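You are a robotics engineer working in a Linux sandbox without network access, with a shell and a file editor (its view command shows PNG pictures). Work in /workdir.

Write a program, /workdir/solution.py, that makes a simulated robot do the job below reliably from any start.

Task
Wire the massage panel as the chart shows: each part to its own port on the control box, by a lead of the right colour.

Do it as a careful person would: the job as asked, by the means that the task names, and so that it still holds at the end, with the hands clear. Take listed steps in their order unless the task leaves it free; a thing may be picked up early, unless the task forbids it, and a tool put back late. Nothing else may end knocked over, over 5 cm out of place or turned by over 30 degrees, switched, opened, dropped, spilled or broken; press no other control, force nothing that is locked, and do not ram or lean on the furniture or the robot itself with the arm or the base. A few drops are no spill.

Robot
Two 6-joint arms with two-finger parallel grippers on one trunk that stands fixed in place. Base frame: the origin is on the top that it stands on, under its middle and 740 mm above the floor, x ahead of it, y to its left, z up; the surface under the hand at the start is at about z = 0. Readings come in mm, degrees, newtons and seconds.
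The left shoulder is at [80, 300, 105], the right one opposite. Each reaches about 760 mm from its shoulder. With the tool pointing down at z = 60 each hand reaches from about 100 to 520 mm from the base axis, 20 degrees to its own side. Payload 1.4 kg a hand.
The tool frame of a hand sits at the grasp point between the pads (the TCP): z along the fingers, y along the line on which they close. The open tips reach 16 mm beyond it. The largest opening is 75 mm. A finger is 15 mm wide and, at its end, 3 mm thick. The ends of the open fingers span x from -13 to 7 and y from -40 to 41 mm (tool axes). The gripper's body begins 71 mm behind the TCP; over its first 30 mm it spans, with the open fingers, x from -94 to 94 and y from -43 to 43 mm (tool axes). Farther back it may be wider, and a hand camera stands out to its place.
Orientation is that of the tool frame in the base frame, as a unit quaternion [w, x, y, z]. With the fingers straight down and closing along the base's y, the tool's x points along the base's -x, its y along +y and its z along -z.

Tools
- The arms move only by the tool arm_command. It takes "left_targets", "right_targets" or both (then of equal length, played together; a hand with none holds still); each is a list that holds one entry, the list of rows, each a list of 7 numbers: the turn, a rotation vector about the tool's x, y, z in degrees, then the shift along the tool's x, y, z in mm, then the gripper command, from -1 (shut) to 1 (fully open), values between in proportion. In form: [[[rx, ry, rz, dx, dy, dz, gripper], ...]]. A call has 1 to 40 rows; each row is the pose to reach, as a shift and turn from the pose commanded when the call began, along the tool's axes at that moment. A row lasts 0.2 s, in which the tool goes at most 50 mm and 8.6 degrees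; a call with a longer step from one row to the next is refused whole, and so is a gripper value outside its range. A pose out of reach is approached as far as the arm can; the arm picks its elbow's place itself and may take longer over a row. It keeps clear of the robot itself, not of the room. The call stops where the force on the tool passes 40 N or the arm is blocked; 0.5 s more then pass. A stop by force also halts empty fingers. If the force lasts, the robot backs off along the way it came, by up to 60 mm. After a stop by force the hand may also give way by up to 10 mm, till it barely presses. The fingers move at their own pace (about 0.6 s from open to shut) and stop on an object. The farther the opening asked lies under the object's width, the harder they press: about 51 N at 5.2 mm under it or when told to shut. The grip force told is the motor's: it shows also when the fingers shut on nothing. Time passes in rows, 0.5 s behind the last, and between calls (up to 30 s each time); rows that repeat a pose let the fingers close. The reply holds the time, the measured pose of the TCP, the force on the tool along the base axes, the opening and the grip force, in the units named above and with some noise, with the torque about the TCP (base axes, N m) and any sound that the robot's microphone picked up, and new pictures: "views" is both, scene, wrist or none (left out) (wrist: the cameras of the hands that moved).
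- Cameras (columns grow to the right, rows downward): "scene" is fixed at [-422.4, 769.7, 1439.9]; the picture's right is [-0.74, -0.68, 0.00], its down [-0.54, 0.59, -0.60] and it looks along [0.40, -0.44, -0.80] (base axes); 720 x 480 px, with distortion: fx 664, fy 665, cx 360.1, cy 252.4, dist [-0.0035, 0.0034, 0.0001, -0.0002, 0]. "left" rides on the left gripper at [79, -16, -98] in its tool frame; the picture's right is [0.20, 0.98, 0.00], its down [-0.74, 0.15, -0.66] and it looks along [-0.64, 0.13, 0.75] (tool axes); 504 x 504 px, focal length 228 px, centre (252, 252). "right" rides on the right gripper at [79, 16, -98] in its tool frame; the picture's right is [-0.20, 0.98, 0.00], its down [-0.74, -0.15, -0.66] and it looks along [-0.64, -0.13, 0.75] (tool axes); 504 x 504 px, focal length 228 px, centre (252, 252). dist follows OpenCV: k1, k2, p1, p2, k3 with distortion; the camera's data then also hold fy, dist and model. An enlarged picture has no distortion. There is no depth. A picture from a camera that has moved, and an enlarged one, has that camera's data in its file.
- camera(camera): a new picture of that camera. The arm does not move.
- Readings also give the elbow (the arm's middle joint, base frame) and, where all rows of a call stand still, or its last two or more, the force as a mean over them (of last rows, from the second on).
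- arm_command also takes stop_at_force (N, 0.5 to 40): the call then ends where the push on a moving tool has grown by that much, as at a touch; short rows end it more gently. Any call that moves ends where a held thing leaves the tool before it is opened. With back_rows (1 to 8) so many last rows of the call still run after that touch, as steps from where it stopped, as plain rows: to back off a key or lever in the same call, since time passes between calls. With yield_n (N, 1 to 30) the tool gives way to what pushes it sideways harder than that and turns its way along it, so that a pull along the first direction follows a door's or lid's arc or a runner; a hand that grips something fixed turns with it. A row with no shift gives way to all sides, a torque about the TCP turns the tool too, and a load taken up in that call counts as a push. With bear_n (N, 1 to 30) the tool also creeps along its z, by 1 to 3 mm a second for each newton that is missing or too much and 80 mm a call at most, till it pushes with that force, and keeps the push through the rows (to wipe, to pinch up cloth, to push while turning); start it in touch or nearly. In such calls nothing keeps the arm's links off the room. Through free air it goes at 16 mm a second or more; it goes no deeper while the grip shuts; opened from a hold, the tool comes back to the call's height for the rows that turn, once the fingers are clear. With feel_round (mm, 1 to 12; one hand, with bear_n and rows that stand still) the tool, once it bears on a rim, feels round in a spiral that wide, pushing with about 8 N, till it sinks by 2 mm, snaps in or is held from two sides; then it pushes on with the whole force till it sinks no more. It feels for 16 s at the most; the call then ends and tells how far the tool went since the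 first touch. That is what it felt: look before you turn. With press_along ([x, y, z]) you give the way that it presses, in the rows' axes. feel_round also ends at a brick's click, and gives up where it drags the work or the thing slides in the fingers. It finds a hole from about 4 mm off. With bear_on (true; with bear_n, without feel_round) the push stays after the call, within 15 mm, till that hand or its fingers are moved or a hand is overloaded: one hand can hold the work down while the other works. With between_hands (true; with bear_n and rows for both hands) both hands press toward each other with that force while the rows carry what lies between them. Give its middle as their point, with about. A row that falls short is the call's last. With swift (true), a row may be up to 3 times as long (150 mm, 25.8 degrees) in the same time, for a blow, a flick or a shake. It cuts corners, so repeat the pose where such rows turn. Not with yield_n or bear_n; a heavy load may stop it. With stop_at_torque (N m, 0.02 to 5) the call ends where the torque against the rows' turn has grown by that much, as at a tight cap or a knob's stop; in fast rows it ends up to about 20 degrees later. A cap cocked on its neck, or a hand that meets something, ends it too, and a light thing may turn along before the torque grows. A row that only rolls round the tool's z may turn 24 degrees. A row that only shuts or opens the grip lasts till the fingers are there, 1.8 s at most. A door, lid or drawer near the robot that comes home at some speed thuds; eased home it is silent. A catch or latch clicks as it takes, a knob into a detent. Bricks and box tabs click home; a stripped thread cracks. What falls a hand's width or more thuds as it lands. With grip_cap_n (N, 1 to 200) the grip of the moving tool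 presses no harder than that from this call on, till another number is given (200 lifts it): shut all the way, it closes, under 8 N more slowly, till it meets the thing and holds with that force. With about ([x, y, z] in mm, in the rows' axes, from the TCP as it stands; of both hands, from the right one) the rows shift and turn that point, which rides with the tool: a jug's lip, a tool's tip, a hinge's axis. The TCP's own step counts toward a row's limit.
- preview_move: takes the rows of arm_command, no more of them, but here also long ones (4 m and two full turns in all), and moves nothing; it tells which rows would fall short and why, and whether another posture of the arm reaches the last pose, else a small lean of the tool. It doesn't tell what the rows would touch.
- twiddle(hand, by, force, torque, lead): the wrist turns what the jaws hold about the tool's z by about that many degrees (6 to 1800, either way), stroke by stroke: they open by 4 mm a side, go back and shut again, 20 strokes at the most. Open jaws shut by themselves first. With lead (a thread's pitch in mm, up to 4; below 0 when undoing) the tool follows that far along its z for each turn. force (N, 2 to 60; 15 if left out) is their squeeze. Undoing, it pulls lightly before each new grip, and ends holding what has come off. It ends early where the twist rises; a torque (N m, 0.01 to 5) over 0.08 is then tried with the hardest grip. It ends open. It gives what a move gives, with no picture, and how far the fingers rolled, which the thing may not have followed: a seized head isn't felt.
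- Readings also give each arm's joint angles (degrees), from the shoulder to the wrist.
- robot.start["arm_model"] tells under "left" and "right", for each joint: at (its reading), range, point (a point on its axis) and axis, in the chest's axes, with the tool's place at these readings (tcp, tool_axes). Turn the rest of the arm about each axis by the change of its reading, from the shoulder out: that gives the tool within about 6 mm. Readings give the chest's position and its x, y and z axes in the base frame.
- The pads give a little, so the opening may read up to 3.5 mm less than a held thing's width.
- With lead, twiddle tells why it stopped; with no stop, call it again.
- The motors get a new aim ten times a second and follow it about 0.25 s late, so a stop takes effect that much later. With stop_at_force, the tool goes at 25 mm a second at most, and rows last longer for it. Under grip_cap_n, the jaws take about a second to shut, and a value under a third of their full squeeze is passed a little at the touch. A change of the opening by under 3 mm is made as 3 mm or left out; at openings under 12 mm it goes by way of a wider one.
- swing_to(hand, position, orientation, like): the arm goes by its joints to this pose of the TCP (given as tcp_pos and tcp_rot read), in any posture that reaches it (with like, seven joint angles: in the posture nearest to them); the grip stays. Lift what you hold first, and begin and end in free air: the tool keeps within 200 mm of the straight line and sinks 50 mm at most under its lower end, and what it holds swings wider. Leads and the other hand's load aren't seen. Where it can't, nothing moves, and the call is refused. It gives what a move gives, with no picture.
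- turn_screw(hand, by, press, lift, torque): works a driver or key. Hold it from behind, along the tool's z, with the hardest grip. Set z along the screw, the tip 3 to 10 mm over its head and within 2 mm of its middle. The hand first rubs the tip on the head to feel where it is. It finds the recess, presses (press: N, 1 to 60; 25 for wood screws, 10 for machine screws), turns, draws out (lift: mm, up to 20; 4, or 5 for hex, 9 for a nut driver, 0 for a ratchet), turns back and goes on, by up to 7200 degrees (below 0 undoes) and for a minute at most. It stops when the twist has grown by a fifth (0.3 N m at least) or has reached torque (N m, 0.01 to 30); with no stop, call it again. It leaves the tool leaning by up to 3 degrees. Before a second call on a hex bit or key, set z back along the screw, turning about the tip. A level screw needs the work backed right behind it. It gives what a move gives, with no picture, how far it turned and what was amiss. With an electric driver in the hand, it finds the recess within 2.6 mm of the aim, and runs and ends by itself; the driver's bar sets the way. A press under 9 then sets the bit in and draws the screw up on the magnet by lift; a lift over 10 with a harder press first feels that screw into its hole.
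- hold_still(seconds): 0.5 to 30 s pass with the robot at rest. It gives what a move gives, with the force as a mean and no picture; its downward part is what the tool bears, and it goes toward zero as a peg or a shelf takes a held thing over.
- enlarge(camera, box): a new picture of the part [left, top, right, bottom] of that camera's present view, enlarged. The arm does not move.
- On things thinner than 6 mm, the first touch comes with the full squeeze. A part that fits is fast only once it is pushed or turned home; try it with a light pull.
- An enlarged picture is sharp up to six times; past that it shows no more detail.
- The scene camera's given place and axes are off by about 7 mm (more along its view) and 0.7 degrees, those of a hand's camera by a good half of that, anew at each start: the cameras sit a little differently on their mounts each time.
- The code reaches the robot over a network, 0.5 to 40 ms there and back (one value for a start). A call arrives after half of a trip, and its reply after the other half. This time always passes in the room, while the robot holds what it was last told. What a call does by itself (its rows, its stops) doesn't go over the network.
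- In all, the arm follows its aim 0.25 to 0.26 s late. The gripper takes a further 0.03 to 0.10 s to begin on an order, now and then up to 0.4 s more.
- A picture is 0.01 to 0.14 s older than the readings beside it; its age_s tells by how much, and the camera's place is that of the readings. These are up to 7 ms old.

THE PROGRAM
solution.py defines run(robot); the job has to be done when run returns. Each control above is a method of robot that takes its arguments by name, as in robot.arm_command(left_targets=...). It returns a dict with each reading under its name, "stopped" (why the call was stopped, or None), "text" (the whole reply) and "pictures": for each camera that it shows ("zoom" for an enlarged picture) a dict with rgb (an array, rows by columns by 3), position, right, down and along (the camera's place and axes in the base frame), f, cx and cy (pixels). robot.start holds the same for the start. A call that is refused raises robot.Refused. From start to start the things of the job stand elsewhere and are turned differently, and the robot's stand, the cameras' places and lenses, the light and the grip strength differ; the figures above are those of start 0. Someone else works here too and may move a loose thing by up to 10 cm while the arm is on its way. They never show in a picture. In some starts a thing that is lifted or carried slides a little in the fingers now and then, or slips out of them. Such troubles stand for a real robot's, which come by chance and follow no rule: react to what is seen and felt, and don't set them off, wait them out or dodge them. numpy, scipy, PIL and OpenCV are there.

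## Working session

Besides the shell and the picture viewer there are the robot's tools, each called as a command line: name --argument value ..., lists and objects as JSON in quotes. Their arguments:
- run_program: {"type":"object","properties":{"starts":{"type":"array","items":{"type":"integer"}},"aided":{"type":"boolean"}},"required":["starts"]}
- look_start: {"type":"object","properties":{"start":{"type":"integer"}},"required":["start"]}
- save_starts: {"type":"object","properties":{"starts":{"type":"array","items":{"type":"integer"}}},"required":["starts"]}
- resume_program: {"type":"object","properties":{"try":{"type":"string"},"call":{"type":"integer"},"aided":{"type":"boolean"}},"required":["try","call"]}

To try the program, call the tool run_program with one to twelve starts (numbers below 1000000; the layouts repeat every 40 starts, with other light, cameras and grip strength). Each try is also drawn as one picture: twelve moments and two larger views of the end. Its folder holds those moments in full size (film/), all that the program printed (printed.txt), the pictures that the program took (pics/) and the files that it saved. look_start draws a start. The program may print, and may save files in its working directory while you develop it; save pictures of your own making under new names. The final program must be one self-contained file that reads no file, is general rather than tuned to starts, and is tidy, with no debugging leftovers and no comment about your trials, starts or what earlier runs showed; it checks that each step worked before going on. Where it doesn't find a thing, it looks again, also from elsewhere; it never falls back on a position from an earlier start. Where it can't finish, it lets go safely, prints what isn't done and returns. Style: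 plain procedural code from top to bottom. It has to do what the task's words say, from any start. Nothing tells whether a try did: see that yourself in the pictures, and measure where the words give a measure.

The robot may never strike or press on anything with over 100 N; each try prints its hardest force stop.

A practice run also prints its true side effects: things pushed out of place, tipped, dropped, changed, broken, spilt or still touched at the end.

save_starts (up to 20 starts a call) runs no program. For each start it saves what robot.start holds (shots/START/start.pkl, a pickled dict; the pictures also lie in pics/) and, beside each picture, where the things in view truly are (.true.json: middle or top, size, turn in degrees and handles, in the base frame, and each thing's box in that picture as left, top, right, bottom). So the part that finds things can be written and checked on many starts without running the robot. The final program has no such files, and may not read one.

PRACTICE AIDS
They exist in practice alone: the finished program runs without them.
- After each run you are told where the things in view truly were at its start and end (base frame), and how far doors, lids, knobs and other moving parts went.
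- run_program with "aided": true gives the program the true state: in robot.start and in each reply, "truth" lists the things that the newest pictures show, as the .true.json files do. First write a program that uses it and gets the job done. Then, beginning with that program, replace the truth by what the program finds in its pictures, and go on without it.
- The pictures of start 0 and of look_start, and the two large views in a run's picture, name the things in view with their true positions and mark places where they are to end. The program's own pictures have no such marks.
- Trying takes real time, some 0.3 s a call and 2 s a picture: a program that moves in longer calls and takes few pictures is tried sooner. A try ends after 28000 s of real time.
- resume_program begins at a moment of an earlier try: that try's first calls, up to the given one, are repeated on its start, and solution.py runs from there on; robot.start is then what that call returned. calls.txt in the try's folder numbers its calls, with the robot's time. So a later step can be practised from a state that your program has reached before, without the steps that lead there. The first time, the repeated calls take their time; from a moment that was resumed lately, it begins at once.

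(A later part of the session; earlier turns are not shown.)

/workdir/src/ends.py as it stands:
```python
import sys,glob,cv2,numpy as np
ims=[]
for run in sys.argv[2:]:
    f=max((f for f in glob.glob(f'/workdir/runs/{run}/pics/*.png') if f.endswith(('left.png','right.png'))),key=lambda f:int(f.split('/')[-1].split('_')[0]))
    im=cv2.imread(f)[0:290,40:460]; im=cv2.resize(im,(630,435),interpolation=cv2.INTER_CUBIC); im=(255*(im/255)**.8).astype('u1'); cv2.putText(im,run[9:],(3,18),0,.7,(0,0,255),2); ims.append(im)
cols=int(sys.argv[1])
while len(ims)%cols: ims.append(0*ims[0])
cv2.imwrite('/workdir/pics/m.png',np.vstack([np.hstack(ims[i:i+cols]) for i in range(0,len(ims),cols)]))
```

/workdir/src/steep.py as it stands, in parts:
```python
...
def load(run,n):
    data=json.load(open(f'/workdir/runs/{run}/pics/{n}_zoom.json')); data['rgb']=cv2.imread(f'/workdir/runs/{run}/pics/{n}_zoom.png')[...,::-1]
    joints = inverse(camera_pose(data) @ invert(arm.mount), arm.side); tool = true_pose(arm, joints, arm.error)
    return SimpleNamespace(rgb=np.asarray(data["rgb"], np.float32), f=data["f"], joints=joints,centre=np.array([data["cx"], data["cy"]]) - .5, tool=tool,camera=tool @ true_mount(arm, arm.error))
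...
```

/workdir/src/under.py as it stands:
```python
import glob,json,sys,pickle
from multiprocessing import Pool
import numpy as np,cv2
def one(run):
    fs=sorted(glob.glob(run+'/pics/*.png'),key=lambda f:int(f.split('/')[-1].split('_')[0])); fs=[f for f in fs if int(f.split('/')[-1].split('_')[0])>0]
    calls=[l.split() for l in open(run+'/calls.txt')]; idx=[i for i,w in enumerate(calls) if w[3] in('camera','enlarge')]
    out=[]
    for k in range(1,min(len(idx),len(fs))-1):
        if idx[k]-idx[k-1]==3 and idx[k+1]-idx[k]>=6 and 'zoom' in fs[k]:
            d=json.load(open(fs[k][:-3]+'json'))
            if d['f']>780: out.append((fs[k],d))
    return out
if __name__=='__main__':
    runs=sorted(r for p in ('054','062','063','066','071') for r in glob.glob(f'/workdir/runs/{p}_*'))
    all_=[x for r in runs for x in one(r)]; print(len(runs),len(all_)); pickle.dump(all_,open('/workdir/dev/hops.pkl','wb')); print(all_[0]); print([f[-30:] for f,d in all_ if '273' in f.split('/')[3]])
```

```bash
cd /workdir/src; cat > under5.py <<'E'
import glob,json,cv2,numpy as np
from under import one
num=lambda f:int(f.split('/')[-1].split('_')[0])
rows=[]
for run in ('073_start304','073_start383','073_start313','073_start295'):
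    r='/workdir/runs/'+run; fs=sorted(glob.glob(r+'/pics/*.png'),key=num)
    mine=[f for f,d in one(r) if json.load(open(fs[fs.index(f)+1][:-3]+'json'))['f']<780]
    e=k=fs.index(mine[-2])
    while num(fs[k])-num(fs[k-1])==3: k-=1
    row=[]
    for g in (fs[k-1],fs[k],fs[k+1],fs[e],fs[-1]):
        im=cv2.imread(g)
        if g==fs[-1]: im=im[110:220,165:275]
        elif g!=fs[k-1]: im=im[130:430,100:400]
        im=cv2.resize(im,(340,340),interpolation=cv2.INTER_CUBIC); im=(255*(im/255)**.75).astype('u1'); cv2.putText(im,f'{run[9:]} {num(g)}',(2,15),0,.55,(0,255,255),1); row.append(im)
    rows.append(np.hstack(row))
cv2.imwrite('/workdir/pics/m2.png',np.vstack(rows))
E
python3 under5.py; python3 ends.py 4 073_start277 073_start278 073_start280 073_start281 073_start282 073_start286 073_start287 073_start289 073_start295 073_start304 073_start313 073_start383; python3 -c "
from PIL import Image
im=Image.open('/workdir/pics/m.png')
im.resize((int(im.width*.75),int(im.height*.75)),Image.LANCZOS).save('/workdir/pics/m3.png')"
```

```text
(no output)
```

View /workdir/pics/m2.png

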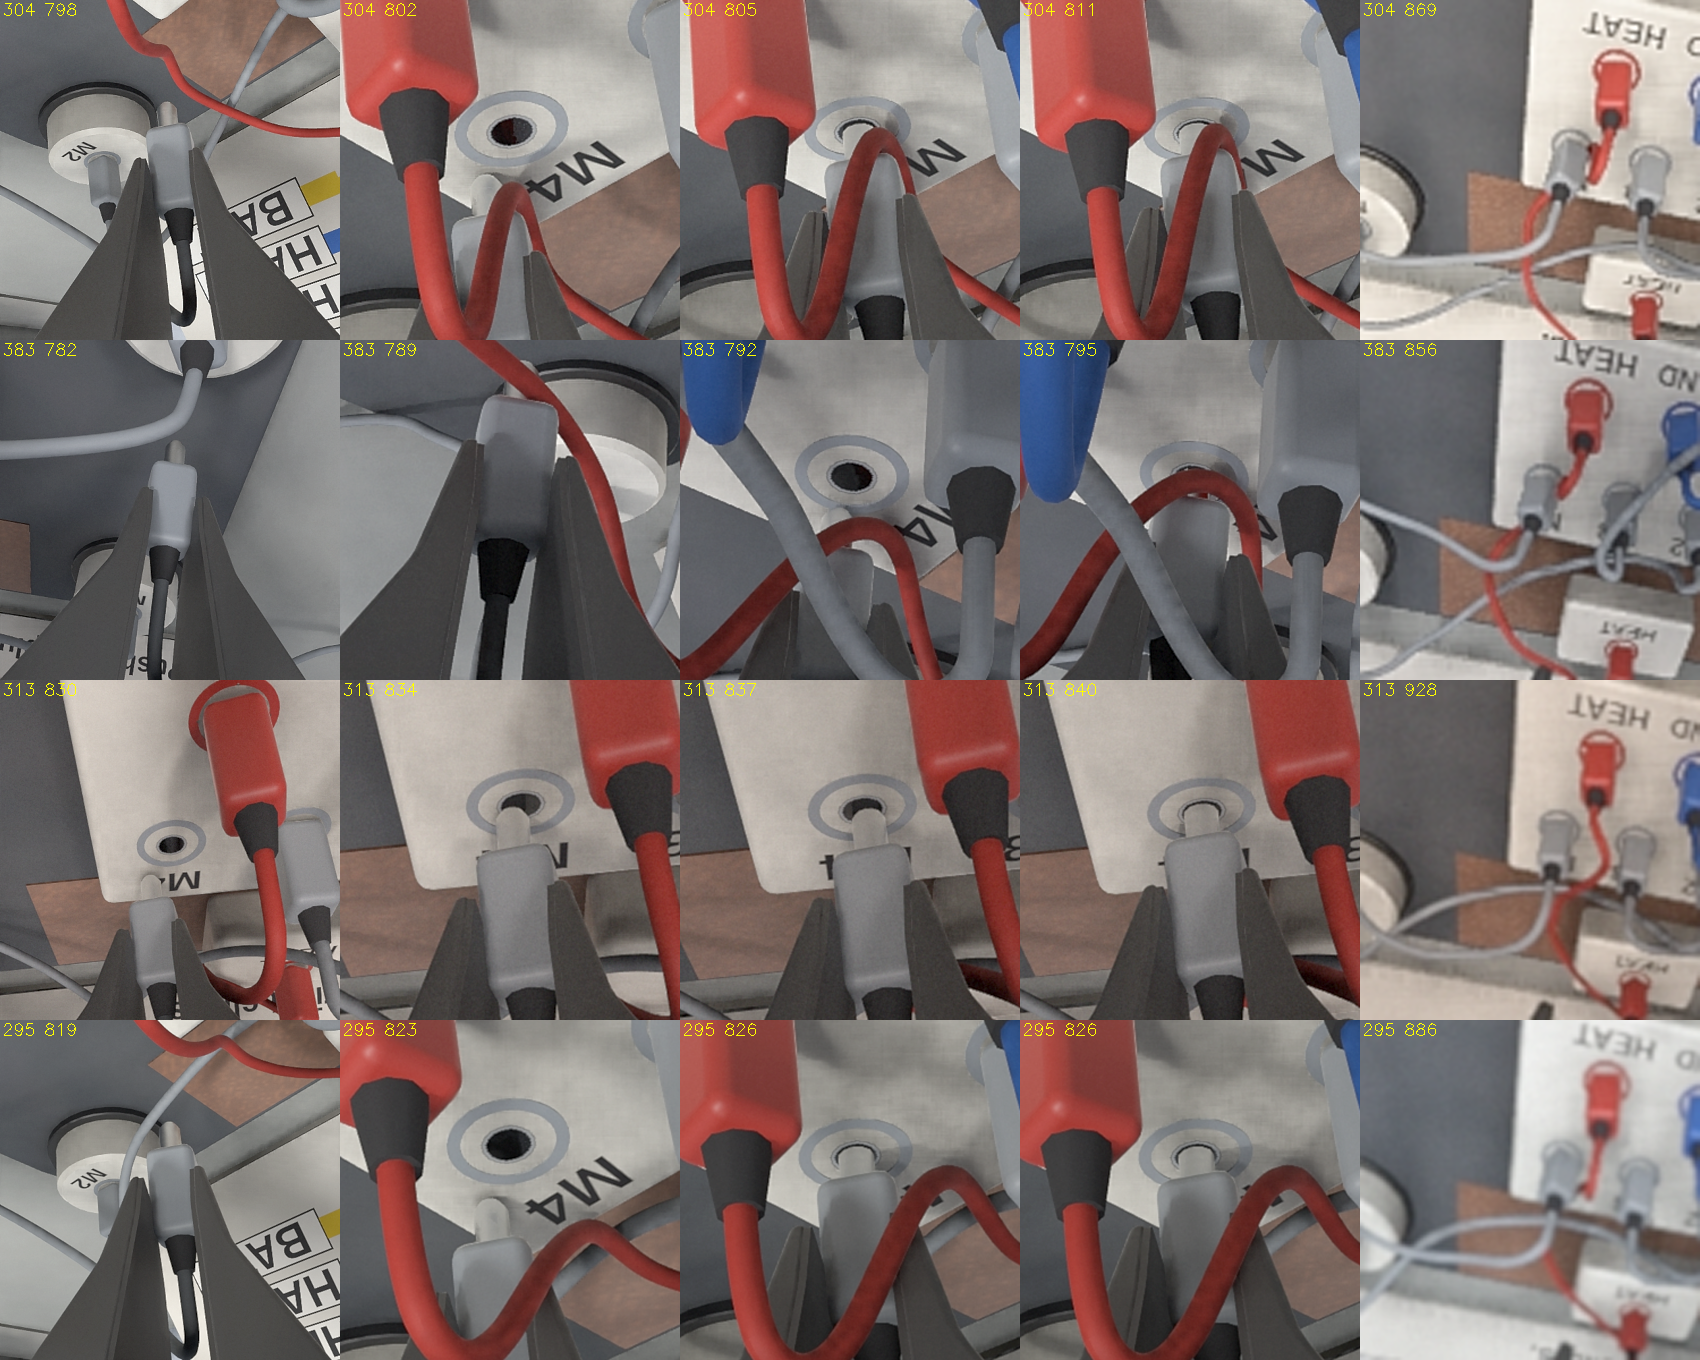

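View /workdir/pics/m3.png

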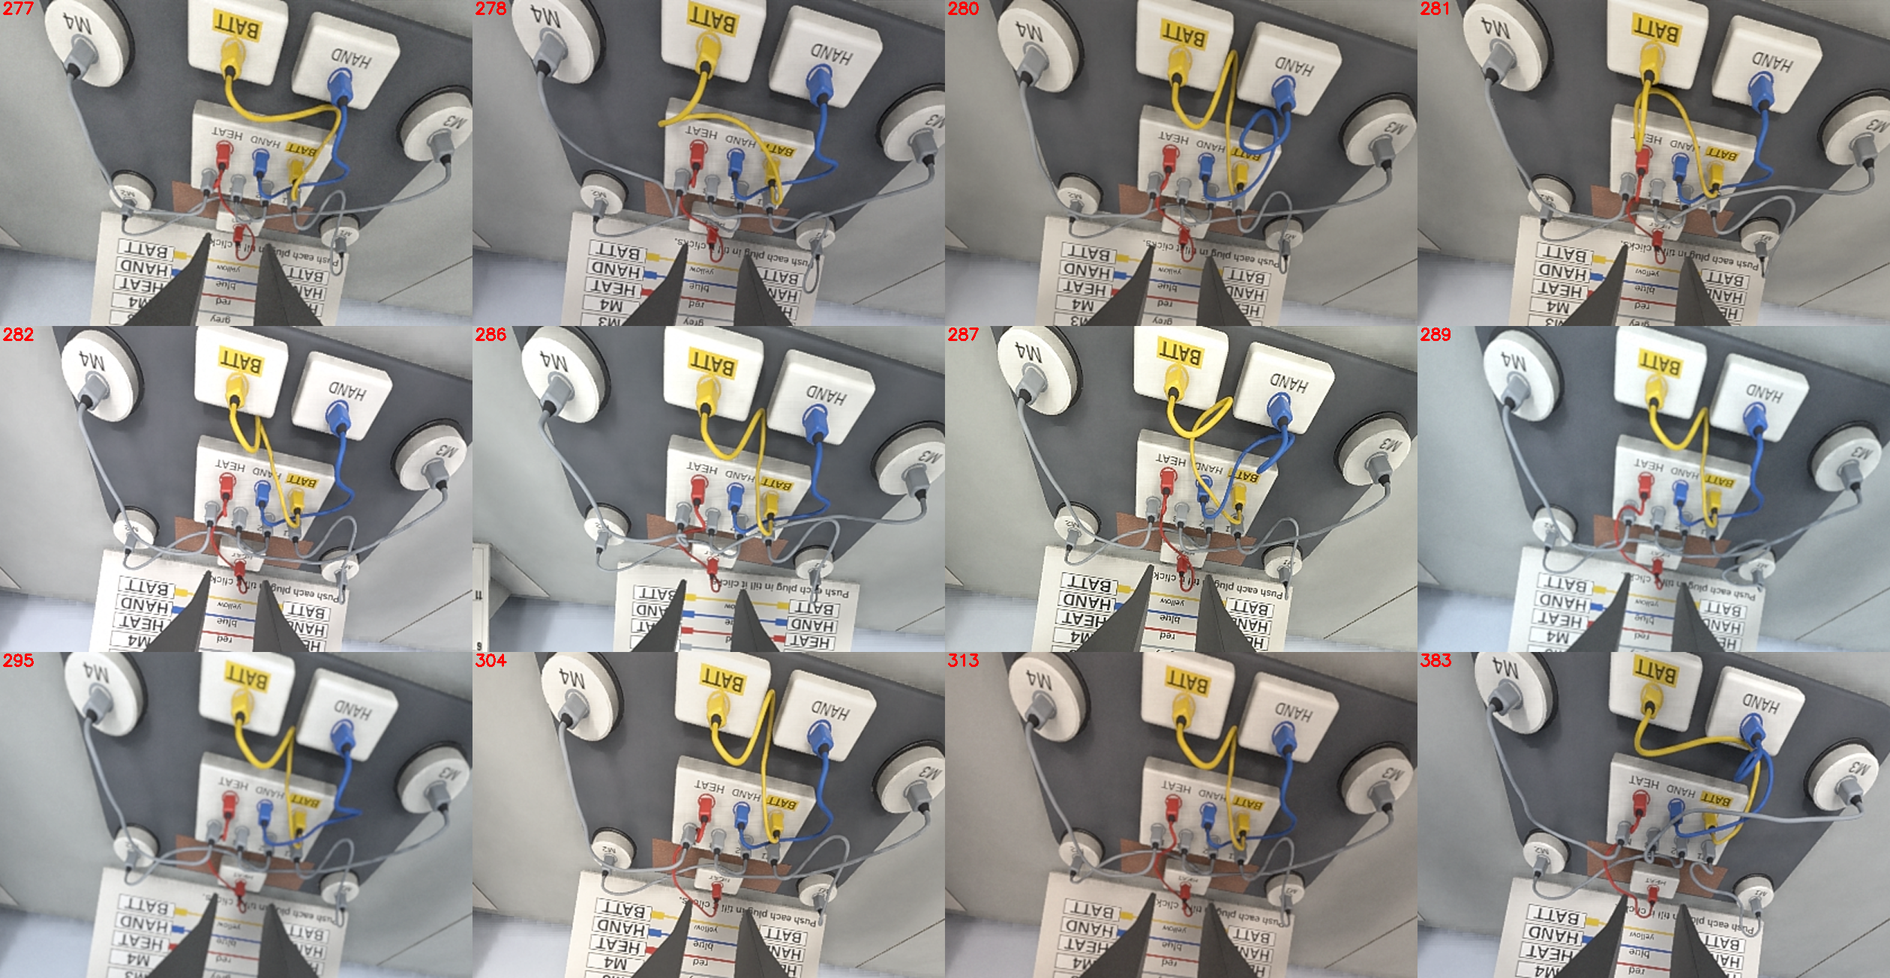

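```bash
cd /workdir; cp dev/src_071/p[1-4].py src/; cp dev/final_071.py solution.py; cmp solution.py dev/final_071.py && python3 -B -c "import solution; print(callable(solution.run))"; grep -cE "note\(|peek\(|checkpoint|FORCE|open\(|pickle|truth" solution.py
```

```text
True
0
```

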